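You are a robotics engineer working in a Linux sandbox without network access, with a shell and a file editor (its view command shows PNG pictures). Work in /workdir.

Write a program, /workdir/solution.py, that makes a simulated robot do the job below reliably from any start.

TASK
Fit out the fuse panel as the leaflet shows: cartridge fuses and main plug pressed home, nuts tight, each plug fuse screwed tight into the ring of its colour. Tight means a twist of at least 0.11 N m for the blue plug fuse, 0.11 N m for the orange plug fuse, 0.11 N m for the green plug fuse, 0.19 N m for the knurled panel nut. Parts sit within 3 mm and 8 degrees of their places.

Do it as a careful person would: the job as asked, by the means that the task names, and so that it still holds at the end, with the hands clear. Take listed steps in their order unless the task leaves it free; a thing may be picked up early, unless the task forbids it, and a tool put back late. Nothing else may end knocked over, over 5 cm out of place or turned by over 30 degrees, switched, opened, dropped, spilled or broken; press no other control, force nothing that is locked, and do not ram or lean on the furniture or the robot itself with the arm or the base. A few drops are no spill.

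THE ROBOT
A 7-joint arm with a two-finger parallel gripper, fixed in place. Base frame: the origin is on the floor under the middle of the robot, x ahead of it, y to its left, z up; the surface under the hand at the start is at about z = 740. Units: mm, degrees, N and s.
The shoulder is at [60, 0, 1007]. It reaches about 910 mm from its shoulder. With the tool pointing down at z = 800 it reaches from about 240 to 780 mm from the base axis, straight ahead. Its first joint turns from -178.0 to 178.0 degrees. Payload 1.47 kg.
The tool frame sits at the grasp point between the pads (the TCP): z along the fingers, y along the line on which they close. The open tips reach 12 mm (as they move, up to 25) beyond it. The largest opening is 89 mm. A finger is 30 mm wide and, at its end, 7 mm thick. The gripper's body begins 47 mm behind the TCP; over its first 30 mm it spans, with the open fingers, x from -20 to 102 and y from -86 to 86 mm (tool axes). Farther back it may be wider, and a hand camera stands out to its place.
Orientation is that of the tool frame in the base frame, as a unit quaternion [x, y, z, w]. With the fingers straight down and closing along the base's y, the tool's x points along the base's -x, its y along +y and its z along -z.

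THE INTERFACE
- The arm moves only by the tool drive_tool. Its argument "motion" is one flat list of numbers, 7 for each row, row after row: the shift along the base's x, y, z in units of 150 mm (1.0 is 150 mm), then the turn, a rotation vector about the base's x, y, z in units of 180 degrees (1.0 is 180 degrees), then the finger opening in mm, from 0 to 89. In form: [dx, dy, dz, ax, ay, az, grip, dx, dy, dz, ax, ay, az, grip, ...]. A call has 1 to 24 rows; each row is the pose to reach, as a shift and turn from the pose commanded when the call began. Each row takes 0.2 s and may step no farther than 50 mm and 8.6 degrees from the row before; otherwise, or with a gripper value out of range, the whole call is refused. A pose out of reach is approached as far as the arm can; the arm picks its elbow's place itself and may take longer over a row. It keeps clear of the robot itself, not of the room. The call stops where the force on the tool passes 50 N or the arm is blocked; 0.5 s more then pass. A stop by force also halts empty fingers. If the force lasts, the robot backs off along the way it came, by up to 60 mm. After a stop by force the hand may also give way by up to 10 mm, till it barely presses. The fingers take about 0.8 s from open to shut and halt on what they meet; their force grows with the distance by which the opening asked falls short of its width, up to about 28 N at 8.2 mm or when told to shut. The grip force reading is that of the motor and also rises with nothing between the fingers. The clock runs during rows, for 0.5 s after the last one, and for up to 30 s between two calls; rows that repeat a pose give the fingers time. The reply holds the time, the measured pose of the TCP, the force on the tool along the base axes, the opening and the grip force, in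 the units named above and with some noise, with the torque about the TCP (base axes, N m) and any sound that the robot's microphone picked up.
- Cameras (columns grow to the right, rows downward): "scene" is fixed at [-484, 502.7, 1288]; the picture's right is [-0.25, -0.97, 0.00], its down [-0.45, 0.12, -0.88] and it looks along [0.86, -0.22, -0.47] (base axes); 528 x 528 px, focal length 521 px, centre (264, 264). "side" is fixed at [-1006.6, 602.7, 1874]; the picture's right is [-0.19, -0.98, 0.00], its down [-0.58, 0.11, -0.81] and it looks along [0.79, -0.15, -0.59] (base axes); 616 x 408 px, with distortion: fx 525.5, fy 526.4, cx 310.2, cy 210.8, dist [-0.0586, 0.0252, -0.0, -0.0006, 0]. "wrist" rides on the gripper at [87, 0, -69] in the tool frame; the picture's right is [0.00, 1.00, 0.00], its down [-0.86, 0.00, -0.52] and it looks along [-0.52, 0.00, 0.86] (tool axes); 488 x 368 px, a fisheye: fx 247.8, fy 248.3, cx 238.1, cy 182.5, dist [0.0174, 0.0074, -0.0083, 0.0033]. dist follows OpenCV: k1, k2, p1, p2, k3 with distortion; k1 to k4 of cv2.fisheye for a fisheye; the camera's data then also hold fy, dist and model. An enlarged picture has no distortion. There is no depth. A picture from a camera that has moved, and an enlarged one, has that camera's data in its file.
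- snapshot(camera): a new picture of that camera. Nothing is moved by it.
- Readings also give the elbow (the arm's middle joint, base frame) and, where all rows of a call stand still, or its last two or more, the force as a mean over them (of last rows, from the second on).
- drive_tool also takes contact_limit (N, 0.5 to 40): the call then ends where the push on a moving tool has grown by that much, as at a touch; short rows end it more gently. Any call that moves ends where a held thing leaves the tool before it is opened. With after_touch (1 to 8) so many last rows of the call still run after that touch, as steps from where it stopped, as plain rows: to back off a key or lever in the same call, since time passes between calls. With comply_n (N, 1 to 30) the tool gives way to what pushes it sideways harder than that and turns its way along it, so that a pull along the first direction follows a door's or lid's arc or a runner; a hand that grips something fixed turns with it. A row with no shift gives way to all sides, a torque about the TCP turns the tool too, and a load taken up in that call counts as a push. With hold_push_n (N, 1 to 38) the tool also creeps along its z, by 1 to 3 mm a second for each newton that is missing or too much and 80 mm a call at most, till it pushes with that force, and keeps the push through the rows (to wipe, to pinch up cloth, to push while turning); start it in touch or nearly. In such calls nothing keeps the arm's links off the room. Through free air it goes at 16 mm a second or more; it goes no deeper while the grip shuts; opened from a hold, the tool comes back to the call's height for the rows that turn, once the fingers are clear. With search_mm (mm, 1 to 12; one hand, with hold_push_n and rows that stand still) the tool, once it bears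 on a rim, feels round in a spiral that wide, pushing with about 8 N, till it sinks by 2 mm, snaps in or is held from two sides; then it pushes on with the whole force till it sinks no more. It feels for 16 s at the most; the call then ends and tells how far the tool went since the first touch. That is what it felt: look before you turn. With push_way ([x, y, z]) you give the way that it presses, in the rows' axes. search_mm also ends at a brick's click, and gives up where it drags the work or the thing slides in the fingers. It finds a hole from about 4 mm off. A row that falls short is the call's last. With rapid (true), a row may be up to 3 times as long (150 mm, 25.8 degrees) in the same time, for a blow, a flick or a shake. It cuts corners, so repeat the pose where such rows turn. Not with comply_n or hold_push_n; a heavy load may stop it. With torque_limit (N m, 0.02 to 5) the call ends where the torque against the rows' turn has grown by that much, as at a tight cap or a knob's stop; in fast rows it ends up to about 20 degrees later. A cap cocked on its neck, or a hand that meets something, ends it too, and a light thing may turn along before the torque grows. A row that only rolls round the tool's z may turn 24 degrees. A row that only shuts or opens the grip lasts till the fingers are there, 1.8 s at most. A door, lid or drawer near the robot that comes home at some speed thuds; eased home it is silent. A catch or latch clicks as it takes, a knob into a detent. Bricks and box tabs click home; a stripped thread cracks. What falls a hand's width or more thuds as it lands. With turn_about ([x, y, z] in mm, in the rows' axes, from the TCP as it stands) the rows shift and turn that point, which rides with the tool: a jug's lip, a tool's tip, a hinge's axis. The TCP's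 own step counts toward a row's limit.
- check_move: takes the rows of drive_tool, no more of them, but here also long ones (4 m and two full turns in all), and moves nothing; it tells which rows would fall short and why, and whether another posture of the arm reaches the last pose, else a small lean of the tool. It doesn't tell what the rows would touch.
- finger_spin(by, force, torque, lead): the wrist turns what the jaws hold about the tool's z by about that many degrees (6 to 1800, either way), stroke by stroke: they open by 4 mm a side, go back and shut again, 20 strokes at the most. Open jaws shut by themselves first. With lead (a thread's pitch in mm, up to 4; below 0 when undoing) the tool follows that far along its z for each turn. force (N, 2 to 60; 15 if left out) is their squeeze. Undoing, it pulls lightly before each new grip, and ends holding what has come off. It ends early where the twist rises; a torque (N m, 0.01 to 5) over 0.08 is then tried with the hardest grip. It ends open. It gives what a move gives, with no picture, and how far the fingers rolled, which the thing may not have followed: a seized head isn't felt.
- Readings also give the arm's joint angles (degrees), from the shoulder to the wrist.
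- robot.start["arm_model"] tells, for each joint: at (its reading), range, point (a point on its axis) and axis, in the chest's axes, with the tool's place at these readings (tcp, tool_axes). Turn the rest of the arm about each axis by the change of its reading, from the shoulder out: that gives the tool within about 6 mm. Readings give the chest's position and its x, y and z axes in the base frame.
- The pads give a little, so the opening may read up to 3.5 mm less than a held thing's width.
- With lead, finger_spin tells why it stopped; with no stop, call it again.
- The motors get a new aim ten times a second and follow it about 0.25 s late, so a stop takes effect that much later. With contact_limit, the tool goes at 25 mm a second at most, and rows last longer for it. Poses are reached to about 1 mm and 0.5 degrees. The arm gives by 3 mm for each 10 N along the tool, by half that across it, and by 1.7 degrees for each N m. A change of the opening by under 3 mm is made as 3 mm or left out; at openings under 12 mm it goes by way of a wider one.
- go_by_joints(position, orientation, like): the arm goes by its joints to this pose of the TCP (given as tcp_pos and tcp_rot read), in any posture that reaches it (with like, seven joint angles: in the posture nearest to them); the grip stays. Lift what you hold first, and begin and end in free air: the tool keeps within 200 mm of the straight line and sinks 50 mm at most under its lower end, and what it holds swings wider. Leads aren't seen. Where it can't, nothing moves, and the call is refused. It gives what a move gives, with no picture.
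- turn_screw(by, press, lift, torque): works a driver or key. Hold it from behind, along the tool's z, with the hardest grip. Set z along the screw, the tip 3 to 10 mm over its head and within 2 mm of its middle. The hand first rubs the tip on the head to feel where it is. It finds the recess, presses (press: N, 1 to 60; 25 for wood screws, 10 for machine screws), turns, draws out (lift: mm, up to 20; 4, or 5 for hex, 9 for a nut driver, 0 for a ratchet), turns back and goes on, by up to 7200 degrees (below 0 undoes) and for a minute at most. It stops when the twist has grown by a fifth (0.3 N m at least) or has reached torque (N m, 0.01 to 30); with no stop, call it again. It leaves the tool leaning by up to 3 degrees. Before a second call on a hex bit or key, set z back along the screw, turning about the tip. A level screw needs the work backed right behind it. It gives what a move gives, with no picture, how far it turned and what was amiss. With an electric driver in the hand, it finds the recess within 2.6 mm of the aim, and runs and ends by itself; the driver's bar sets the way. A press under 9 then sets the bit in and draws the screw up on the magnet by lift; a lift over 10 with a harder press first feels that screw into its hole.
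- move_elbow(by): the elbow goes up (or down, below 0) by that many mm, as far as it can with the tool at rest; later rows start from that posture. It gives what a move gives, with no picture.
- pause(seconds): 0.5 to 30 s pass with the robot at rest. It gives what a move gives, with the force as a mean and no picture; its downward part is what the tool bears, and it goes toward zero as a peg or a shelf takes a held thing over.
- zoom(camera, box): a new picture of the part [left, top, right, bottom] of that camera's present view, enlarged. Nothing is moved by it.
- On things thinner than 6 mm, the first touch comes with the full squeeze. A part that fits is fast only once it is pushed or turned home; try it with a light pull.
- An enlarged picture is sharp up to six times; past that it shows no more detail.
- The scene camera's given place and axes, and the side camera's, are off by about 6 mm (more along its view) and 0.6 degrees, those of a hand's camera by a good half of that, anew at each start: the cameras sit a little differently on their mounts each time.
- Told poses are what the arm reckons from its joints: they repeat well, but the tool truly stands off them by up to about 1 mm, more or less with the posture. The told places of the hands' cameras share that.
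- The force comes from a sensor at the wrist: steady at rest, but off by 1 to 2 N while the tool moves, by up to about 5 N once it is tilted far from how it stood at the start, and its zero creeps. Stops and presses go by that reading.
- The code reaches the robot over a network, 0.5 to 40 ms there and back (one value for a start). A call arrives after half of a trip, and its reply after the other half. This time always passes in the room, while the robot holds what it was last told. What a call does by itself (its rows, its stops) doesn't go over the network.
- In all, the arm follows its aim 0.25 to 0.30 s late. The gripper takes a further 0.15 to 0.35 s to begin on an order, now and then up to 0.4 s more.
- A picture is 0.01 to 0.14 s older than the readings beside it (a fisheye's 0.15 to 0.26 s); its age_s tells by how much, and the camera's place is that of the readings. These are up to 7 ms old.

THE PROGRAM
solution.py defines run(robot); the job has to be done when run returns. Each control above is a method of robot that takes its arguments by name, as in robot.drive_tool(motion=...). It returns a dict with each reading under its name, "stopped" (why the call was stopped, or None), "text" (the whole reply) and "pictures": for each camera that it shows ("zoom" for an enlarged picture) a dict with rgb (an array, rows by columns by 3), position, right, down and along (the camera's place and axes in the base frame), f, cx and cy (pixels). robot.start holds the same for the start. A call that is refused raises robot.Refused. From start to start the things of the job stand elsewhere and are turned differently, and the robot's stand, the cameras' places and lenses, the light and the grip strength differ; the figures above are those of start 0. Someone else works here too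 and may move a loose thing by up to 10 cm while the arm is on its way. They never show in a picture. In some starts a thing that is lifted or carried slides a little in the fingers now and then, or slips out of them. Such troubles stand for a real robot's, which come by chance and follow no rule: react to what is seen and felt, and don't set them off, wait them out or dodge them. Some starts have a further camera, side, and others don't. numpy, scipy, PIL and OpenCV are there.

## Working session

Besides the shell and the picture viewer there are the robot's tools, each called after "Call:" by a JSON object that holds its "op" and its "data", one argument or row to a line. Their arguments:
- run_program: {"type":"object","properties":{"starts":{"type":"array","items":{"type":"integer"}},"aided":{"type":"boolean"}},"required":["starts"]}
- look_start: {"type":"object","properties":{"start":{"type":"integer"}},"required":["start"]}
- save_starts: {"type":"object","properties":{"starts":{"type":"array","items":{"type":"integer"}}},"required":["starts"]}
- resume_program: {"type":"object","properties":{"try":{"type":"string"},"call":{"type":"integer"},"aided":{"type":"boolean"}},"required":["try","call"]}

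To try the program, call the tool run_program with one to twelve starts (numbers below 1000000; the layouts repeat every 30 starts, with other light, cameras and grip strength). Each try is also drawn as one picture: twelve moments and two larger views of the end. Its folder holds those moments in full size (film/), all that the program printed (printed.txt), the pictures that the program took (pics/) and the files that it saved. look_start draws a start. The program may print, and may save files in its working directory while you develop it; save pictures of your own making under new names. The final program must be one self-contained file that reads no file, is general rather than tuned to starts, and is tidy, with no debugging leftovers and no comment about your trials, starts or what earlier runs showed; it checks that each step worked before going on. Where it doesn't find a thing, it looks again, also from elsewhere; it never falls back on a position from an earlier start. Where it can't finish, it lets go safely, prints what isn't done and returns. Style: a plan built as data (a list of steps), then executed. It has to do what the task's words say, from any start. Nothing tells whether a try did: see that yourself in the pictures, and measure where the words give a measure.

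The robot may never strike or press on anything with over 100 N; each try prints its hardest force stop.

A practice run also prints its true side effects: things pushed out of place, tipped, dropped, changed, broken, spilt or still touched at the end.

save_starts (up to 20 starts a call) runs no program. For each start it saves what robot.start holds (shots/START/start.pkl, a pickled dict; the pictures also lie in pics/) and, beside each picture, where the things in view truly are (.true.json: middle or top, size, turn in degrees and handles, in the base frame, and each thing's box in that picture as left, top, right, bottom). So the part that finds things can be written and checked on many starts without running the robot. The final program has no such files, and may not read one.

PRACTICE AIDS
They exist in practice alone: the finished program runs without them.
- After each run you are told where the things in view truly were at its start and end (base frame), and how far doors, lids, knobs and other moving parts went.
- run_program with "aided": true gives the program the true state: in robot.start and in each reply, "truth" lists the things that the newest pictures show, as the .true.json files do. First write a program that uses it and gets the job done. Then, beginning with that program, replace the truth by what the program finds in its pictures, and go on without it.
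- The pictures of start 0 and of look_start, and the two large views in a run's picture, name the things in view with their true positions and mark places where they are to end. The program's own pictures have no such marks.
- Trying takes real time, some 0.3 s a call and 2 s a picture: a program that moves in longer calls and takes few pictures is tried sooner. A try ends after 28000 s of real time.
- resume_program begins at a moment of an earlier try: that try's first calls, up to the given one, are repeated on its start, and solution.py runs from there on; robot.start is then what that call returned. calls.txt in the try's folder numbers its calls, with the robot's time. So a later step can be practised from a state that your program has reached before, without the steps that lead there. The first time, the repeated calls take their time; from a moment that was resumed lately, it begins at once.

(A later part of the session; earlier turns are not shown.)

```bash
cd /workdir; cat src/d_parts.py src/e_motion.py
```

```text
# ---------------------------------------------------------------- parts

@dataclass(frozen=True, eq=False)
class Grip:
    """A way to hold a part: the tool's pose in the part's frame."""
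    tool: np.ndarray
    width: float
    cost: float


def grips(anchor, width, turns, pitches, depths, natural=0, cost=0.0):
    """Grips round an anchor point, turned about the part's axis and pitched about the closing line."""
    made = []
    for turn, pitch, depth in itertools.product(turns, pitches, depths):
        lean = abs(pitch - natural)
        for slide in (0, -7, 7) if lean and depth == depths[0] else (0,):
            tool = shift(*anchor) @ spin(z=turn) @ spin(y=pitch) @ DOWN @ shift(slide, 0, depth - tip_reach(width))
            made.append(Grip(tool, width, cost + 0.3 * lean + 2 * abs(depth - depths[0]) + abs(slide)))
    return made


def attitudes(tilts, spins=(0,)):
    """Ways to lie on the bench: each tilt toward all sides, with these turns about the own axis."""
    return [spin(z=heading) @ spin(x=tilt) @ spin(z=own) for tilt in tilts for own in spins
            for heading in range(0, 360, 360 if tilt in (0, 180) else 24)]


@dataclass(frozen=True, eq=False)
class Kind:
    name: str
    shape: list
    marks: list  # sets of (look, radius) by which it shows from afar
    usual: list  # attitudes to try first
    others: list
    twins: list  # turns that leave it as it was
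    grips: list
    stature: float  # how high it stands on the bench
    lean: float  # how far the tool may lean as it puts the part in
    rests: list  # tilts at which it stays put when set down, the best first
    entry: float  # how far above its seat it first meets the panel
    inside: float  # how far above its seat it is sure to have found its way in
    push: float = 0.0  # the force that it takes to get there
    round: bool = True

    @cached_property
    def points(self):
        return np.vstack([points for _, points in self.shape])

    @cached_property
    def radius(self):
        return np.linalg.norm(self.points, axis=1).max()

    @cached_property
    def cloud(self):
        return np.vstack([scatter(points, 6 if self.radius < 50 else 12) for _, points in self.shape])

    def resting(self, tilt):
        """The poses in which it lies at this tilt on a floor through the origin."""
        lift = -carry(spin(x=tilt), self.points)[:, 2].min()
        return shift(z=lift) @ spin(x=tilt) @ np.array(self.twins)

    def tidy(self, pose):
        """The same pose; a round part is spun so that its x axis is level."""
        if not self.round or abs(pose[2, 2]) > 0.9999:
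            return pose
        level = unit(np.cross(UP, pose[:3, 2]))
        return frame(pose[:3, 3], np.c_[level, np.cross(pose[:3, 2], level), pose[:3, 2]])

    def nearest(self, pose, seat):
        """The pose on the seat that takes the least turning from this one."""
        twins = [seat @ twin for twin in self.twins]
        goal = max(twins, key=lambda twin: np.sum(twin[:3, :3] * pose[:3, :3]))
        if self.round:
            return frame(seat[:3, 3], (swing(pose[:3, 2], goal[:3, 2]) @ pose)[:3, :3])
        return goal

    def miss(self, pose, seat):
        """How far the part is off its seat: sideways, upward, and in degrees."""
        goal = self.nearest(pose, seat)
        off = pose[:3, 3] - goal[:3, 3]
        return np.hypot(*off[:2]), off[2], np.linalg.norm(turn_between(goal, pose))


ALL_ROUND = [spin(z=turn) for turn in range(0, 360, 15)]
ANY_PITCH = range(-170, 181, 10)

CARTRIDGE_FUSE = Kind(
    'cartridge fuse', CARTRIDGE, marks=[[('red', 10), ('brass', 24)]],
    usual=attitudes([90])[:8], others=attitudes([0, 35, 65]),
    twins=[flip @ twin for flip in (np.eye(4), DOWN) for twin in ALL_ROUND],
    grips=grips((0, 0, 0), 13.7, [0], range(10, 171, 10), (2.5, 4), natural=90),
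    stature=20, lean=6, rests=[90], entry=9.5, inside=6.8)
PANEL_COVER = Kind(
    'cover', COVER, marks=[], usual=[], others=[], twins=[np.eye(4)],
    grips=(grips((HANDLE_X, 0, 13), 10, [90, 270], [0], (8,))
           + grips((HANDLE_X, 0, 13), 42.5, [0, 180], [0], (8,), cost=60)),
    stature=22, lean=9, rests=[0], entry=12, inside=4, round=False)
PANEL_NUT = Kind(
    'nut', NUT, marks=[[('steel', 11), ('foreign', 12)], [('shine', 11)]],
    usual=attitudes([0]), others=attitudes([20, 45, 70, 90, 120, 150, 180]), twins=ALL_ROUND,
    grips=grips((0, 0, 2.5), 23.7, [0], ANY_PITCH, (5.5, 3.5)),
    stature=15, lean=7, rests=[0, 90], entry=8.8, inside=7.2)
PLUG_FUSES = {colour: Kind(
    f'{colour} plug fuse', plug_fuse(colour), marks=[[(colour, 16)]],
    usual=attitudes([0]), others=attitudes([25, 55, 80, 110, 145, 180]), twins=ALL_ROUND,
    grips=grips((0, 0, 11), 32.9, [0], ANY_PITCH, (5, 3)),
    stature=36, lean=51, rests=[0, 80], entry=19, inside=10) for colour in COLOURS}
PLUG = Kind(
    'main plug', MAIN_PLUG, marks=[[('red', 19), ('black', 22)], [('black', 20)]],
    usual=attitudes([0], range(0, 180, 20)), others=attitudes([38, 125]) + attitudes([38, 75, 125, 180], (45, 90, 135)),
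    twins=[np.eye(4), spin(z=180)],
    grips=(grips((0, 0, 13), 11.8, [0], [0], (7,))
           + grips((0, 0, 14), 11.8, [0], [-20, -10, 10, 20], (3.5,), cost=4)
           + grips((0, 0, -2), 42.6, range(0, 180, 15), ANY_PITCH, (4,), cost=25)),
    stature=44, lean=35, rests=[38], entry=13.5, inside=9.5, push=9, round=False)
KINDS = [CARTRIDGE_FUSE, PLUG, *PLUG_FUSES.values(), PANEL_NUT]


# ---------------------------------------------------------------- the arm

SHOULDER = np.array([60.0, 0.0, 1007.0])
LONGEST_STRETCH, MOST_ROLL, MOST_LEAN = 648.0, 170.0, 52.0
GIVE = np.array([0.22, 0.22, 0.55])  # mm for each newton


def outward(points):
    return unit((points - SHOULDER) * (1, 1, 0))


def posture(tools):
    """How far the wrist is from the shoulder, the last joint's angle, and the tool's lean: in all and sideways."""
    at, x, z = tools[..., :3, 3], tools[..., :3, 0], tools[..., :3, 2]
    ahead = outward(at)
    across = unit(ahead - z * np.sum(ahead * z, axis=-1, keepdims=True))
    stretch = np.linalg.norm(at - 247 * z - 76 * across - SHOULDER, axis=-1)
    roll = np.degrees(np.arctan2(np.sum(np.cross(across, x) * z, axis=-1), np.sum(across * x, axis=-1)))
    return stretch, roll, angle(z, -UP), np.abs(angle(z, np.cross(UP, ahead)) - 90)


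def strain(tools):
    """How awkward these poses are for the arm; infinite if they are beyond it."""
    stretch, roll, lean, sideways = posture(tools)
    cost = (0.2 * lean + sideways * (0.15 + ramp(stretch, 560, 640)) + 15 * ramp(np.abs(roll), 140, MOST_ROLL)
            + 30 * ramp(stretch, 590, LONGEST_STRETCH) ** 2 + 30 * ramp(stretch, 400, 300))
    able = (stretch < LONGEST_STRETCH) & (stretch > 290) & (lean < MOST_LEAN) & (np.abs(roll) + sideways < MOST_ROLL)
    return np.where(able, cost, np.inf)


def within_reach(tool):
    """The pose, drawn in toward the robot if the arm would be fully stretched."""
    while posture(tool)[0] > LONGEST_STRETCH - 4 and np.hypot(*(tool[:3, 3] - SHOULDER)[:2]) > 300:
        tool = shift(*-outward(tool[:3, 3])) @ tool
    return tool


def stance(tool):
    """A pose as its place, its lean (a rotation vector) and its roll from the way the arm points."""
    lean = swing(-UP, tool[:3, 2])
    yaw = bearing(lean[:3, :3].T @ tool[:3, 0])
    return np.r_[tool[:3, 3], turn_between(np.eye(4), lean)[:2], wrap(bearing(outward(tool[:3, 3])) - yaw)]


def from_stance(values):
    at, lean, roll = values[:3], values[3:5], values[5]
    return shift(*at) @ spin(*lean) @ spin(z=bearing(outward(at)) - roll) @ DOWN


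def glide(stances, stride=36.0):
    """Rows through these stances, with a short halt at each."""
    rows = []
    for start, end in zip(stances, stances[1:]):
        way = end - start
        swept = abs(wrap(bearing(outward(end[:3])) - bearing(outward(start[:3]))) - way[5])
        count = int(np.ceil(max(np.linalg.norm(way[:3]) / stride, np.hypot(swept, np.hypot(*way[3:5])) / 7.2)))
        if count:
            rows += [from_stance(start + way * min(1, row / count)) for row in range(1, count + 2)]
    return rows or [from_stance(stances[-1])]


def line(start, end, stride):
    """Rows straight from one pose to another."""
    way, turn = end[:3, 3] - start[:3, 3], turn_between(start, end)
    count = max(1, int(np.ceil(max(np.linalg.norm(way) / stride, np.linalg.norm(turn) / 7))))
    return [shift(*way * row / count) @ turned(start, spin(*turn * row / count)) for row in range(1, count + 1)]


class Arm:
    """Drives the tool, and keeps the pose last asked for (aim) beside the one last read (pose)."""

    def __init__(self, robot):
        self.robot, self.opening = robot, min(89.0, robot.start['width'])
        self.note(robot.start)
        self.aim = self.pose

    def note(self, reply):
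        self.reply = reply
        self.pose = frame(reply['tcp_pos'], Rotation.from_quat(reply['tcp_rot']).as_matrix())
        self.force, self.twist = np.array(reply['contact_force']), reply['moment'][2]
        self.width, self.joints = reply['width'], reply['joint angles']

    @property
    def holding(self):
        return self.opening == 0 and self.width > 4

    @property
    def stance(self):
        """The stance of the aim, with the roll on the side where the last joint is."""
        values = stance(self.aim)
        values[5] = self.joints[6] + wrap(values[5] - self.joints[6])
        return values

    def call(self, control, **arguments):
        try:
            return getattr(self.robot, control)(**arguments)
        except self.robot.Refused as refusal:
            raise Trouble(f'{control} was refused: {refusal}') from refusal

    def drive(self, poses, **limits):
        """Runs through the poses, in as many calls as it takes. False if it was stopped on the way."""
        poses = list(poses)
        while poses:
            rows, swept, last = [], 0.0, self.aim
            while poses and len(rows) < 24 and swept < 155:
                swept += np.linalg.norm(turn_between(last, poses[0]))
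                last = poses.pop(0)
                rows.append([*(last[:3, 3] - self.aim[:3, 3]) / 150, *turn_between(self.aim, last) / 180, self.opening])
            self.note(self.call('drive_tool', motion=[float(value) for row in rows for value in row], **limits))
            trace(self, rows, last, limits)  #DEV
            if self.reply['stopped'] or 'out of reach' in self.reply['text']:
                self.aim = self.pose
                return False
            self.aim = last
        return True

    def rest(self, rows=2):
        self.drive([self.aim] * rows)

    def fingers(self, opening):
        opening = float(np.clip(opening, 0, 89))
        if opening != self.opening:
            self.opening = opening
            self.rest(1)

    def reach(self, goal, stride=30.0, **limits):
        """Goes straight to a pose, making up for the little by which the arm now stands off its aim."""
        lag = np.clip(self.aim[:3, 3] - self.pose[:3, 3], -2, 2)
        aim = shift(*lag) @ turned(goal, spin(*np.clip(turn_between(self.pose, self.aim), -1, 1) * 0.5))
        return self.drive(line(self.aim, aim, stride), **limits)

    def bear(self, force, unloaded):
        """Pushes straight down, step by step, up to this force; then eases off where it is."""
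        for _ in range(16):
            missing = (0, 0, force + 1) - (self.force - unloaded)
            if missing[2] < 1.5:
                break
            step = np.clip(-missing * GIVE, (-2, -2, -4.5), (2, 2, 0))
            if not self.drive(line(self.aim, shift(*step) @ self.aim, 3)):
                break
        reached = self.pose
        self.drive(line(self.aim, reached, 8))
        return reached

    def straighten(self):
        """Brings the elbow back up over the line from shoulder to hand. For free air only."""
        if max(abs(self.joints[2]), abs(self.joints[4]) - 20) > 35:
            heading = bearing(outward(self.aim[:3, 3]))
            like = [heading, 0, 0, 110, 0, 80, stance(self.aim)[5]]
            self.note(self.call('go_by_joints', position=self.aim[:3, 3].tolist(), like=[float(v) for v in like],
                                orientation=Rotation.from_matrix(self.aim[:3, :3]).as_quat().tolist()))
            self.aim = self.pose


class Camera:
    """The camera on the hand."""

    def __init__(self, arm):
        self.arm = arm
        picture = arm.reply['pictures']['wrist']
        self.eye, self.calibrated = Eye(picture), False
        self.first = self.view(picture)
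        self.mount = inverse(arm.pose) @ self.first.told

    def view(self, picture):
        hand = [carry(self.arm.pose, solid) for solid in finger_solids(self.arm.width) + [PALM]]
        return View(picture, self.eye, hand)

    def snapshot(self):
        return self.view(self.arm.call('snapshot', camera='wrist')['pictures']['wrist'])

    def close_up(self, point, radius):
        """A picture of what lies within this radius of the point."""
        local = carry(inverse(self.arm.pose @ self.mount), point)
        half = max(30.0, self.first.focal[0] * radius / np.linalg.norm(local))
        if half > 170:
            return self.snapshot()
        size = np.array(self.first.size[::-1])
        middle = np.clip(self.first.project(carry(self.first.told, local), told=True), half, size - half)
        box = [int(round(edge)) for edge in (*middle - half, *middle + half)]
        return self.view(self.arm.call('zoom', camera='wrist', box=box)['pictures']['zoom'])

    def aimed_at(self, point, tool, distance):
        """The tool's pose, turned as given, in which the camera looks at the point from this far."""
        camera = tool[:3, :3] @ self.mount[:3]
        return frame(point - distance * camera[:, 2] - camera[:, 3], tool[:3, :3])


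class Terrain:
    """A map of how high things stand, to tell how much room the hand has."""

    STEP, CORNER, SIZE = 1.5, np.array([-720.0, -480.0]), (660, 860)

    def __init__(self, ground, solids):
        self.to_map = np.diag([1 / self.STEP, 1 / self.STEP, 1, 1]) @ shift(*-self.CORNER) @ inverse(ground)
        heights = np.zeros(self.SIZE, np.float32)
        for solid in sorted((carry(self.to_map, solid) for solid in solids), key=lambda solid: solid[:, 2].max()):
            outline = cv2.convexHull(np.round(solid[:, :2] * 16).astype(np.int32))
            cv2.fillConvexPoly(heights, outline, float(solid[:, 2].max()), shift=4)
        self.tight, self.easy, self.wide = (
            cv2.dilate(heights, cv2.getStructuringElement(cv2.MORPH_ELLIPSE, (size, size))) for size in (3, 9, 15))

    def above(self, heights, poses, points):
        """For each pose, how far the lowest of these points, carried by it, is above the map."""
        maps = (self.to_map @ np.reshape(poses, (-1, 4, 4))).astype(np.float32)
        x, y, z = np.moveaxis(maps[:, :3, :3] @ points.T.astype(np.float32) + maps[:, :3, 3:], 1, 0)
        rows, columns = (np.clip(v + 0.5, 0, size - 1).astype(int) for v, size in zip((y, x), self.SIZE))
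        return (z - heights[rows, columns]).min(axis=1)

    def height(self, point):
        return point[2] - self.above(self.tight, shift(*point), np.zeros((1, 3)))[0]

    def room(self, tools, opening, pads_on=None):
        pads, rest = hand_cloud(round(opening))
        return np.minimum(self.above(self.tight if pads_on is None else pads_on, tools, pads),
                          self.above(self.wide, tools, rest) - 5)

    def crowding(self, tools, width, gap):
        """The cost of holding something this wide at these poses, and of coming and going with the gap open."""
        if not len(tools):
            return np.zeros(0)
        room = np.min([self.room(tools, width), self.room(tools, width + gap),
                       *[self.room(tools @ shift(z=-back), width + gap) for back in (12, 30, 55)]], axis=0)
        snug = self.room(tools, width + gap, self.easy)
        return np.where(room > 0.8, 12 * ramp(room, 3.5, 0.8) + 15 * (snug < 0.8), np.inf)
```

```bash
cd /workdir; cat src/f_bench.py src/g_handling.py
```

```text
# ---------------------------------------------------------------- what is known of the bench

LEVEL = (4, 4, 0.01, 0.01, 0.01, 4)  # the spread of something that lies flat


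@dataclass(eq=False)
class Sighting:
    kind: Kind
    point: np.ndarray
    contrast: float


def find_cover_roughly(views):
    """Where the cover lies, from pictures taken anywhere, and how sure that is."""
    charts = [Chart([view], shift(380, 150, BENCH + 3), (520, 650), 5) for view in views]
    return best_match(charts, standing_on('wood', COVER_PLATE, 18), range(0, 360, 7))


class Bench:
    """The panel, the things around it and where loose parts were seen."""

    def __init__(self, panel):
        self.panel = panel
        self.cover = None  # its pose, while it lies neither in the hand nor on its seat
        self.fitted = {}  # by step: (kind, pose in the panel's frame)
        self.fixtures, self.screens, self.sightings, self.barren = {}, [], [], []

    def chart(self, views, height, step=4):
        return Chart(views, self.panel @ shift(-50, -40, height), (540, 270), step)

    def panel_shape(self):
        lids = [pose for kind, pose in self.fitted.values() if kind is PANEL_COVER]
        shape = PANEL
        if lids:
            shape = PANEL_CASE[:1] + moved(COVER_PLATE, lids[0]) + PANEL_TOPS + moved(COVER_HANDLE, lids[0], True)
        return shape + [piece for kind, pose in self.fitted.values()
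                        if kind is not PANEL_COVER and (pose[2, 3] > RIM or not lids)
                        for piece in moved(kind.shape, pose, plain=True)]

    def search_panel(self, views, headings):
        shape = standing_on('wood', self.panel_shape(), 18)
        score, pose = best_match([self.chart(views, 30)], shape, headings)
        log('search panel', score, pose[:3, 3])  #DEV
        if score < 0.2:
            raise Trouble('the panel is not to be seen')
        self.panel = pose @ shift(z=-30)

    def follow_panel(self, views, shape=None):
        """The panel's pose as these views show it, or None. Keeps its place on the bench up to date."""
        shape = shape or self.panel_shape()
        pose, fit = refine(shape, self.panel, views, (3, 3, 1.5, 0.25, 0.25, 1),
                           (5, 3.5, 2, 1.2, 0.8, 0.6), axes=self.panel)
        log('follow panel', fit, six(inverse(self.panel) @ pose))  #DEV
        draw('panel', views, shape, pose)  #DEV
        if fit < 0.4:
            return None
        self.panel = shift(*pose[:2, 3], BENCH) @ spin(z=bearing(pose[:3, 0]))
        return pose

    def map_room(self, views):
        """Finds the wall and the leaflet, the two tall things near the work."""
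        chart = Chart(views, self.panel @ shift(340, -50), (160, 180), 2)
        rise = cv2.Sobel(cv2.GaussianBlur(chart.look('pale'), (0, 0), 1.5), -1, 1, 0)
        rise *= cv2.erode(chart.seen, np.ones((9, 9)))
        foot = carry(inverse(self.panel), chart.points[np.arange(len(rise)), rise.argmax(axis=1)])
        slope, distance = siegelslopes(foot[:, 0], foot[:, 1])
        wall = self.panel @ shift(distance) @ spin(z=-np.degrees(np.arctan(slope)))
        _, leaflet = best_match([Chart(views, self.panel @ shift(0, 140), (400, 130), 3)],
                                LEAFLET_FOOT, np.arange(-24, 25, 2))
        leaflet, _ = refine(LEAFLET, leaflet, views, (10, 10, 0.01, 0.01, 0.01, 2), (12, 8, 4, 2))
        self.fixtures['wall'] = [carry(wall, slab((0, 400), (-700, 700), (900,)))]
        self.fixtures['leaflet'] = [carry(leaflet, points) for points in LEAFLET_SOLIDS]
        self.fixtures['unseen'] = [carry(self.panel, slab((-900, 600), (250, 700), (300,)))]
        self.screens = [carry(leaflet, LEAFLET_BODY)]
        log('wall', distance, slope, 'leaflet', six(inverse(self.panel) @ leaflet))  #DEV

    def map_things(self, views):
        """Finds the low things that the hand has to keep clear of, and the cover if it is loose."""
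        for name, shape, sign, height, headings in (
                ('board', BOARD, BOARD_SIGN, 10, range(-30, 31, 5)),
                ('block', BLOCK, standing_on(None, BLOCK, 15), 22, range(-42, 45, 7)),
                ('carton', CARTON, standing_on('wood', CARTON, 15), 19, range(-90, 90, 12))):
            score, pose = best_match([self.chart(views, height)], sign, headings)
            if score > 0.2:
                pose, _ = refine(shape, pose @ shift(z=-height), views, LEVEL, (8, 5, 3, 2))
                self.fixtures[name] = [carry(pose, points) for _, points in shape]
            log(name, score, six(inverse(self.panel) @ pose))  #DEV
        if all(kind is not PANEL_COVER for kind, _ in self.fitted.values()):
            sign = standing_on(None, COVER_PLATE, 18)
            score, pose = max((best_match([self.chart(views, height, 5)], sign, range(0, 360, 8))
                               for height in (3, COVER_TOP + 5)), key=lambda entry: entry[0])
            pose, fit = refine(COVER, pose @ shift(z=-3), views, (8, 8, 20, 4, 4, 5), (12, 9, 6, 4, 2, 1.5))
            self.cover = pose if fit > 0.4 else None
            log('cover', score, fit, six(inverse(self.panel) @ pose))  #DEV

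    def spot_parts(self, views):
        """Lists the places that look like loose parts. What a surer kind explains counts for less."""
        taken = [(kind, (self.panel @ pose)[:3, 3]) for kind, pose in self.fitted.values()]
        self.sightings = []
        for kind in KINDS:
            chart = self.chart(views, 0.7 * kind.stature + 5, 2.5)
            others = [sighting.point for sighting in self.sightings if sighting.contrast > 0.2]
            for rank, marks in enumerate(kind.marks):
                for contrast, point in sorted(chart.blobs(marks), key=lambda blob: -blob[0])[:6]:
                    known = [at for other, at in taken if other is kind or at[2] > BENCH + COVER_TOP]
                    known += [sighting.point for sighting in self.sightings if sighting.kind is kind]
                    if not near(point, known, 24):
                        doubt = rank + near(point, others, 24) + 2 * near(point, self.barren, 15)
                        self.sightings.append(Sighting(kind, point, contrast * 0.3 ** doubt))
        log('sightings', [(s.kind.name[:5], round(float(s.contrast), 2), *carry(inverse(self.panel), s.point)[:2].round().astype(int).tolist()) for s in self.sightings if s.contrast > .12])  #DEV

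    def is_fitted(self, point):
        return any(np.linalg.norm(carry(self.panel, pose[:3, 3]) - point) < 12 for _, pose in self.fitted.values())

    def forget(self, point):
        self.sightings = [sighting for sighting in self.sightings if not near(sighting.point, [point], 28)]

    def terrain(self, loose=True, but=None):
        """The map of everything on the bench, with or without the loose parts, and without the one at `but`."""
        solids = [solid for group in self.fixtures.values() for solid in group]
        solids += [carry(self.panel, solid) for solid in PANEL_SOLIDS]
        placed = [(kind, self.panel @ pose) for kind, pose in self.fitted.values()]
        if self.cover is not None and (but is None or not near(but, [self.cover[:3, 3]], 1)):
            placed.append((PANEL_COVER, self.cover))
        solids += [carry(pose, points) for kind, pose in placed for _, points in kind.shape]
        if loose:
            floor = Terrain(self.panel, solids)
            for sighting in self.sightings:
                if sighting.contrast > 0.15 and (but is None or not near(but, [sighting.point], 28)):
                    top = min(floor.height(sighting.point), BENCH + COVER_TOP) + sighting.kind.stature
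                    solids.append(lathe((sighting.kind.marks[0][0][1] + 5, top), at=sighting.point[:2], sides=12))
        return Terrain(self.panel, solids)


def near(point, others, distance):
    return any(np.hypot(*(point - other)[:2]) < distance for other in others)


# ---------------------------------------------------------------- finding, taking and carrying parts

@dataclass(eq=False)
class Load:
    """What the hand carries, and its pose in the tool's frame."""
    kind: Kind
    held: np.ndarray
    width: float
    origin: np.ndarray


def measure(kind, shape, guesses, views, limit, spread=(5, 5, 5, 12, 12, 12), axes=None):
    """A part's pose near one of the guesses, and how sure it is."""
    if kind is PANEL_COVER:
        pose, quality = refine(shape, guesses[0], views, spread, (limit * 0.6, 6, 4, 2, 1.2, 0.8, 0.6), axes=axes)
    else:
        pose, quality = recognise(shape, guesses, views, limit, spread, axes)
    draw(kind.name, views, shape, pose, kind is not PANEL_COVER)  #DEV
    return pose, quality


def rate(tools, widths, gap, terrain, cost):
    """Adds, to the cost of each tool pose (a row for each width), that of the crowding there."""
    cost = cost.copy()
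    for width in set(widths):
        chosen = np.isfinite(cost) & (np.array(widths) == width)[:, None]
        cost[chosen] += terrain.crowding(tools[chosen], width, gap)
    return cost


def cheapest(cost):
    return np.unravel_index(np.argmin(cost), cost.shape)


class Handler:
    """Looks over the bench, and takes, carries and sets down its parts."""

    RELEASE = 7.0  # by how much the fingers open to let go
    STANDOFF = 55.0

    def __init__(self, robot):
        self.arm = Arm(robot)
        self.camera = Camera(self.arm)
        self.bench = self.load = None
        self.surveys = 0

    # ---- getting about

    def hub(self):
        return carry(self.bench.panel, (-40, -170, 230))

    def room(self, terrain, tools):
        if not self.load:
            return terrain.room(tools, max(self.arm.opening, self.arm.width))
        return np.minimum(terrain.room(tools, self.load.width),
                          terrain.above(terrain.easy, tools @ self.load.held, self.load.kind.cloud))

    def raised(self, values, level, inward):
        """The stance with the hand and its load at least this high, and moved toward the hub."""
        tool = from_stance(values)
        points = carry(self.load.held, self.load.kind.points) if self.load else np.array([[0, 0, 25]])
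        lift = max(0, BENCH + level - carry(tool, points)[:, 2].min())
        way = (self.hub() - values[:3]) * (1, 1, 0)
        tool = shift(*UP * lift + unit(way) * min(inward, np.linalg.norm(way))) @ tool
        return np.r_[within_reach(from_stance(np.r_[tool[:3, 3], values[3:]]))[:3, 3], values[3:]]

    def route(self, goal):
        """The shortest of a few ways to the goal that keeps clear of everything."""
        terrain = self.bench.terrain()
        start, end = self.arm.stance, stance(goal)
        wanted = min(14, self.room(terrain, np.array([self.arm.aim, goal])).min()) - 1.5
        routes = []
        for level, inward in itertools.product((0, 55, 80, 130, 190), (0, 70, 160, 600)):
            routes.append([start, self.raised(start, level, 0), self.raised(start, level, inward),
                           self.raised(end, level, inward), self.raised(end, level, 0), end])
        for stops in sorted(routes, key=lambda stops: len(glide(stops))):
            rows = np.array(glide(stops, 12))
            if self.room(terrain, rows).min() >= wanted and posture(rows)[0].max() < LONGEST_STRETCH:
                return glide(stops)
        raise Trouble('there is no clear way')

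    def travel(self, goal, rest=1):
        if not self.arm.drive(self.route(goal) + [goal] * rest):
            raise Trouble(f'the arm did not get there ({self.arm.reply["stopped"] or "out of reach"})')

    def withdraw(self):
        """Backs the hand away along its fingers, and lifts it."""
        goal = within_reach(shift(z=12) @ self.arm.pose @ shift(z=-32))
        if not self.arm.reach(goal, contact_limit=12):
            raise Trouble('the hand is caught')

    # ---- looking

    def begin(self):
        """Finds the work, takes the hand to a safe place over it and learns how its camera sits."""
        arm, camera = self.arm, self.camera
        fixed = [View(picture, Eye(picture)) for name, picture in arm.reply['pictures'].items() if name != 'wrist']
        views = [camera.first] + fixed
        score, cover = find_cover_roughly(views)
        for turn in (70, 70, 70):
            log('cover roughly', score, cover[:3, 3], bearing(cover[:3, 0]))  #DEV
            if score > 0.15:
                break
            here = arm.stance
            drawn_in = np.r_[here[:3] - 0.15 * (here[:3] - SHOULDER) * (1, 1, 0), here[3:]]
            arm.drive(glide([here, drawn_in, drawn_in - np.sign(here[5]) * turn * np.eye(6)[5]]))
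            score, cover = find_cover_roughly([camera.snapshot()] + fixed)
        if cover[:3, 1] @ outward(cover[:3, 3]) < 0:
            cover = cover @ spin(z=180)
        self.bench = bench = Bench(cover @ shift(0, 175, -3))
        here, end = arm.stance, stance(self.overhead(-40, -110))
        aside = np.r_[here[:3] + np.clip((end[:3] - here[:3]) * (1, 1, 0), -70, 70), here[3:]]
        over = np.r_[end[:2], max(here[2], end[2]), 0, 0, end[5]]
        arm.fingers(50)
        if not arm.drive(glide([here, aside, over])):
            raise Trouble('the arm could not leave its start')
        arm.straighten()
        arm.fingers(89)
        arm.drive(glide([arm.stance, end]) + [from_stance(end)] * 2)
        view = camera.snapshot()
        camera.eye.learn_wood(view.picture['rgb'].reshape(-1, 3))
        bench.search_panel([view], range(0, 360, 6))

    def overhead(self, x, y):
        """The pose in which the camera looks straight down on this place of the panel's frame."""
        tool = self.bench.panel @ spin(z=90) @ DOWN @ spin(y=31)
        return within_reach(self.camera.aimed_at(carry(self.bench.panel, (x, y, 0)), tool, 380))

    def sweep(self):
        """Pictures of the whole work place from above, taken from other spots each time."""
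        aside, back = ((0, -80), (-45, -40), (25, -125))[self.surveys % 3]
        self.surveys += 1
        stations = [self.overhead(x + aside, back) for x in (-340, -200, -60, 80, 220)]
        if apart(self.arm.aim, stations[-1]) < apart(self.arm.aim, stations[0]):
            stations.reverse()
        self.arm.fingers(89)
        views = []
        for station in stations:
            self.travel(station)
            views.append(self.camera.snapshot())
        return views

    def calibrate(self, views):
        bench, camera = self.bench, self.camera
        middle = carry(bench.panel, (-10, 0, 30))
        for turn, lean in ((0, 0), (90, 0), (90, 31), (180, 0)):
            tool = bench.panel @ spin(z=turn) @ DOWN @ spin(y=lean)
            self.travel(within_reach(camera.aimed_at(middle, tool, 240 + lean)), rest=2)
            views = views + [camera.close_up(middle, 130)]
        for _ in range(2):
            bench.panel, fit = calibrate(camera.eye, bench.panel_shape(), bench.panel, views)
        log('calibrated', fit, six(camera.eye.fix), bench.panel[:3, 3], bearing(bench.panel[:3, 0]))  #DEV
        if fit < 0.45:
            raise Trouble('the panel is not seen clearly')
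        camera.calibrated = True

    def survey(self):
        """Learns anew where everything is."""
        bench = self.bench
        views = self.sweep()
        if not self.camera.calibrated:
            self.camera.eye.learn_wood(np.vstack([view.picture['rgb'].reshape(-1, 3) for view in views]))
            bench.search_panel(views, range(-9, 10, 3))
            bench.map_room(views)
            self.calibrate(views)
            bench.map_room(views)
        for view in views:
            view.cover += bench.screens
        if bench.follow_panel(views) is None:
            bench.search_panel(views, range(-30, 31, 4))
            bench.follow_panel(views)
        bench.map_things(views)
        bench.spot_parts(views)
        keep('survey', views, bench)  #DEV

    def look_at(self, point, radius, unlike=None):
        """A close picture of the point, from another side than the view `unlike`."""
        arm, terrain, around = self.arm, self.bench.terrain(), self.bench.terrain(but=point)
        across = np.cross(outward(point), UP)
        tools = np.array([
            self.camera.aimed_at(point, spin(*across * lean) @ spin(z=yaw) @ DOWN, distance + 0.5 * radius)
            for lean in (0, 15, 30, 42) for yaw in range(0, 360, 20) for distance in (170, 235)])
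        eyes = (tools @ self.camera.mount)[:, :3, 3]
        moves = np.array([stance(tool) for tool in tools]) - arm.stance
        cost = (strain(tools) + np.linalg.norm(moves * (0.05, 0.05, 0.05, 0.2, 0.2, 0.2), axis=1)
                + 60 * ramp(angle(eyes - point, UP), 38, 65) + 0.05 * np.linalg.norm(eyes - point, axis=1))
        if unlike is not None:
            cost += 100 * ramp(angle(eyes - point, unlike.pose[:3, 3] - point), 36, 10)
        for index, eye in enumerate(eyes):
            sight = point + np.outer(range(30, 160, 6), unit(eye - point))
            cost[index] += 60 * (around.above(around.tight, np.eye(4), sight)[0] < 4)
        cost[terrain.room(tools, 70) < 15] = np.inf
        if not np.isfinite(cost.min()):
            raise Trouble('there is no place to look from')
        arm.fingers(70)
        self.travel(tools[np.argmin(cost)], rest=2)
        return self.camera.close_up(point, radius)

    def examine(self, kind, point):
        """The pose of a part of this kind near the point, from two pictures; None if there is none."""
        views, pose = [], None
        for limit, enough in ((24, 0.3), (10, 0.5)):
            views.append(self.look_at(point, kind.radius + limit + 8, *views))
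            known = [] if pose is None else [pose]
            for tried in (kind.usual, kind.usual + kind.others):
                pose, quality = measure(kind, kind.shape, known + [shift(*point) @ turn for turn in tried], views, limit)
                if quality > 0.75:
                    break
            log('examine', kind.name, quality, report(self, kind, pose))  #DEV
            if quality < enough:
                return None
            point = pose[:3, 3]
        return kind.tidy(pose)

    def examine_cover(self, pose):
        first = self.look_at(pose[:3, 3], 150)
        views = [first, self.look_at(pose[:3, 3], 150, first)]
        pose, fit = measure(PANEL_COVER, COVER, [pose], views, 15, (5, 5, 4, 2, 2, 3))
        log('examine cover', fit, report(self, PANEL_COVER, pose))  #DEV
        return (pose if fit > 0.45 else None), views

    def locate(self, kind):
        """The pose of a loose part of this kind."""
        bench = self.bench
        if kind is PANEL_COVER and bench.cover is not None:
            bench.cover, _ = self.examine_cover(bench.cover)
            if bench.cover is not None:
                return bench.cover
        for sighting in sorted((s for s in bench.sightings if s.kind is kind), key=lambda s: -s.contrast)[:3]:
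            floor = min(bench.terrain(loose=False).height(sighting.point), BENCH + COVER_TOP)
            point = np.r_[sighting.point[:2], floor + kind.stature / 2]
            try:
                pose = self.examine(kind, point)
            except Trouble:
                if self.arm.reply['stopped']:
                    raise
                pose = None
            if pose is not None and not bench.is_fitted(pose[:3, 3]):
                sighting.point = pose[:3, 3]
                return pose
            bench.sightings.remove(sighting)
            bench.barren.append(point)
            if sighting.contrast > 0.5:
                break
        raise Trouble(f'the {kind.name} is not where it was seen')

    # ---- taking hold

    def seat_costs(self, kind, holds, widths, seat):
        """For each way of holding (the tool in the part's frame) and each twin: the tool at the seat, and its cost."""
        tools = seat @ np.array(kind.twins)[None] @ np.array(holds)[:, None]
        _, roll, lean, _ = posture(tools)
        cost = strain(shift(z=kind.entry + 3) @ tools) + (0.1 * roll if len(kind.twins) > 2 else 0)
        cost[lean > kind.lean] = np.inf
        terrain = self.bench.terrain(but=seat[:3, 3])
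        return tools, rate(shift(z=kind.inside - 1) @ tools, widths, self.RELEASE, terrain, cost)

    def choose_grip(self, kind, pose, seat):
        """The best grip on a part: one that takes it to its seat, or else to a better way of lying."""
        holds, widths = np.array([grip.tool for grip in kind.grips]), [grip.width for grip in kind.grips]
        onward = self.seat_costs(kind, holds, widths, seat)[1].min(axis=1)
        bare = Terrain(np.eye(4), [])
        for rank, tilt in enumerate(kind.rests):
            tools = kind.resting(tilt)[None] @ holds[:, None]
            lean = angle(tools[..., :3, 2], -UP)
            cost = rate(tools, widths, self.RELEASE, bare, np.where(lean < MOST_LEAN - 1, 0.5 * lean, np.inf))
            onward = np.minimum(onward, 150 + 80 * rank + cost.min(axis=1))
        tools = pose @ np.array(kind.twins)[None] @ holds[:, None]
        cost = ((onward + [grip.cost for grip in kind.grips])[:, None] + 90 * np.abs(tools[..., 2, 1])
                + (strain(tools) + strain(tools @ shift(z=-self.STANDOFF))) / 2
                + 0.03 * np.abs(posture(tools)[1] - self.arm.stance[5]))
        terrain = self.bench.terrain(but=pose[:3, 3])
        gaps = (16, 8)
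        cost = np.array([rate(tools, widths, gap, terrain, cost + 32 - 2 * gap) for gap in gaps])
        if not np.isfinite(cost.min()):
            raise Trouble(f'the {kind.name} cannot be gripped where it lies')
        gap, grip, twin = cheapest(cost)
        log('grip', 'cost', cost.min(), 'onward', onward[grip], 'width', widths[grip], 'gap', gaps[gap], 'pitch', angle(holds[grip][:3, 2], -UP), 'posture', np.array(posture(tools[grip, twin])))  #DEV
        return tools[grip, twin], widths[grip], gaps[gap]

    def close_on(self, tool, width):
        """Moves the open fingers in to this pose, feeling for anything in the way, and shuts them."""
        arm = self.arm
        if arm.reach(tool @ shift(z=-22), 12, contact_limit=5) and arm.reach(tool @ shift(z=-7), 3, contact_limit=4):
            arm.reach(tool, 1.5, contact_limit=4)
        if apart(arm.pose, tool) > 2.5:
            raise Trouble('the fingers met something')
        arm.fingers(0)
        if not -3.5 < arm.width - width < 2.5:
            raise Trouble('the fingers did not close on the part')

    def pick(self, kind, pose, seat):
        arm = self.arm
        tool, width, gap = self.choose_grip(kind, pose, seat)
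        arm.fingers(width + gap)
        self.travel(tool @ shift(z=-self.STANDOFF), rest=2)
        view = self.camera.close_up(pose[:3, 3], kind.radius + 14)
        again, quality = measure(kind, kind.shape, [pose], [view], 10, (3, 3, 0.25, 1, 1, 3))
        log('hover', quality, again[:3, 3] - pose[:3, 3])  #DEV
        if quality < 0.45 or apart(again, pose) > 5:
            raise Trouble(f'the {kind.name} has moved')
        again = frame(again[:3, 3], pose[:3, :3]) if kind.round else again
        self.close_on(again @ inverse(pose) @ tool, width)
        held = inverse(arm.pose) @ again
        anchor = carry(inverse(tool) @ pose, (0, 0, 0))
        self.load = Load(kind, shift(y=anchor[1] - held[1, 3]) @ held, width, again)
        self.bench.forget(pose[:3, 3])
        if kind is PANEL_COVER:
            self.bench.cover = None
        if not arm.reach(within_reach(shift(z=36) @ arm.pose), 12, contact_limit=9) or not arm.holding:
            raise Trouble(f'the {kind.name} did not come up')

    def check_load(self):
        """Sees how the load sits in the fingers."""
        arm, load = self.arm, self.load
        if not arm.holding:
            raise Trouble(f'the {load.kind.name} has slipped out')
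        kind, expected = load.kind, arm.pose @ load.held
        view = self.camera.close_up(expected[:3, 3], kind.radius + 12)
        pivot = arm.pose @ shift(z=18)
        for pitches, spread in (([0], (2, 0.7, 1, 1.5, 4, 2)), (range(-40, 41, 10), (5, 1, 5, 3, 15, 4))):
            guesses = [pivot @ spin(y=pitch) @ inverse(pivot) @ expected for pitch in sorted(pitches, key=abs)]
            pose, quality = measure(kind, kind.shape, guesses, [view], 12, spread, arm.pose)
            log('in hand', kind.name, quality, six(inverse(pivot) @ (kind.nearest(expected, pose)) @ inverse(expected) @ pivot), 'held', (inverse(arm.pose) @ pose)[:3, 3], report(self, kind, pose))  #DEV
            if quality > 0.6 and apart(pose, expected) < 2:
                break
        if quality < 0.35:
            raise Trouble(f'the {kind.name} is not seen in the hand')
        load.held = inverse(arm.pose) @ kind.nearest(expected, pose)
        return view

    # ---- letting go

    def let_go(self):
        self.load = None
        if self.arm.opening == 0:
            self.arm.fingers(self.arm.width + self.RELEASE)
        self.withdraw()

    def resting_place(self):
        """The tool's pose that sets the load down on a bare stretch of the bench, well within reach."""
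        load, panel, terrain = self.load, self.bench.panel, self.bench.terrain()
        here = (self.arm.pose @ load.held)[:3, 3]
        spots = [shift(*carry(panel, (x, y, 0))) for x in range(-400, 341, 20) for y in range(-190, 91, 20)]
        around = lathe((0, 0), (15, 0), (28, 0), (42, 0), sides=12)
        spots = [spot for spot, free in zip(spots, terrain.above(terrain.wide, np.array(spots), around)) if free > -1]
        spots.sort(key=lambda spot: np.linalg.norm(spot[:3, 3] - here) + 5 * max(0, apart(spot, shift(*SHOULDER)) - 660))
        for tilt in load.kind.rests:
            places = [spot @ spin(z=heading) for spot in spots[:8] for heading in range(0, 360, 30 if tilt else 360)]
            poses = (np.array(places)[:, None] @ load.kind.resting(tilt)[None]).reshape(1, -1, 4, 4)
            if load.kind is PANEL_COVER:
                level = shift(*load.origin[:2, 3], BENCH) @ spin(z=bearing(load.origin[:3, 0]))
                poses = np.array([[level if load.origin[2, 3] < BENCH + 10 else panel @ shift(y=-175)]])
            tools = poses @ inverse(load.held)
            cost = (strain(shift(z=25) @ tools) + 0.05 * np.linalg.norm(poses[..., :3, 3] - here, axis=-1)
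                    + 0.05 * np.abs(posture(tools)[1] - self.arm.stance[5]))
            cost = rate(shift(z=1) @ tools, [load.width], self.RELEASE, terrain, cost)
            if np.isfinite(cost.min()):
                return tools[cheapest(cost)]
        raise Trouble(f'there is no place to set the {load.kind.name} down')

    def set_down(self):
        arm, load = self.arm, self.load
        self.travel(shift(z=28) @ self.resting_place(), rest=2)
        self.check_load()
        tool = self.resting_place()
        self.travel(shift(z=22) @ tool, rest=0)
        arm.reach(shift(z=5) @ tool, 6, contact_limit=4)
        arm.reach(shift(z=-4) @ tool, 1.3, contact_limit=3)
        pose = arm.pose @ load.held
        log('set down', report(self, load.kind, pose))  #DEV
        self.let_go()
        if load.kind is PANEL_COVER:
            self.bench.cover = pose
        else:
            self.bench.sightings.append(Sighting(load.kind, pose[:3, 3], 2.0))

    def free_hand(self):
        """Ends with an empty hand, clear of the work, whatever it was doing."""
        arm = self.arm
        arm.rest()
        if self.load and arm.holding:
            try:
                arm.reach(within_reach(shift(z=25) @ arm.pose), 10, contact_limit=9)
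                self.set_down()
                return
            except Trouble as trouble:
                print(f'  while setting it down: {trouble}')
                if arm.holding:
                    arm.reach(shift(z=-150) @ arm.pose, 3, contact_limit=3)
        self.let_go()
```

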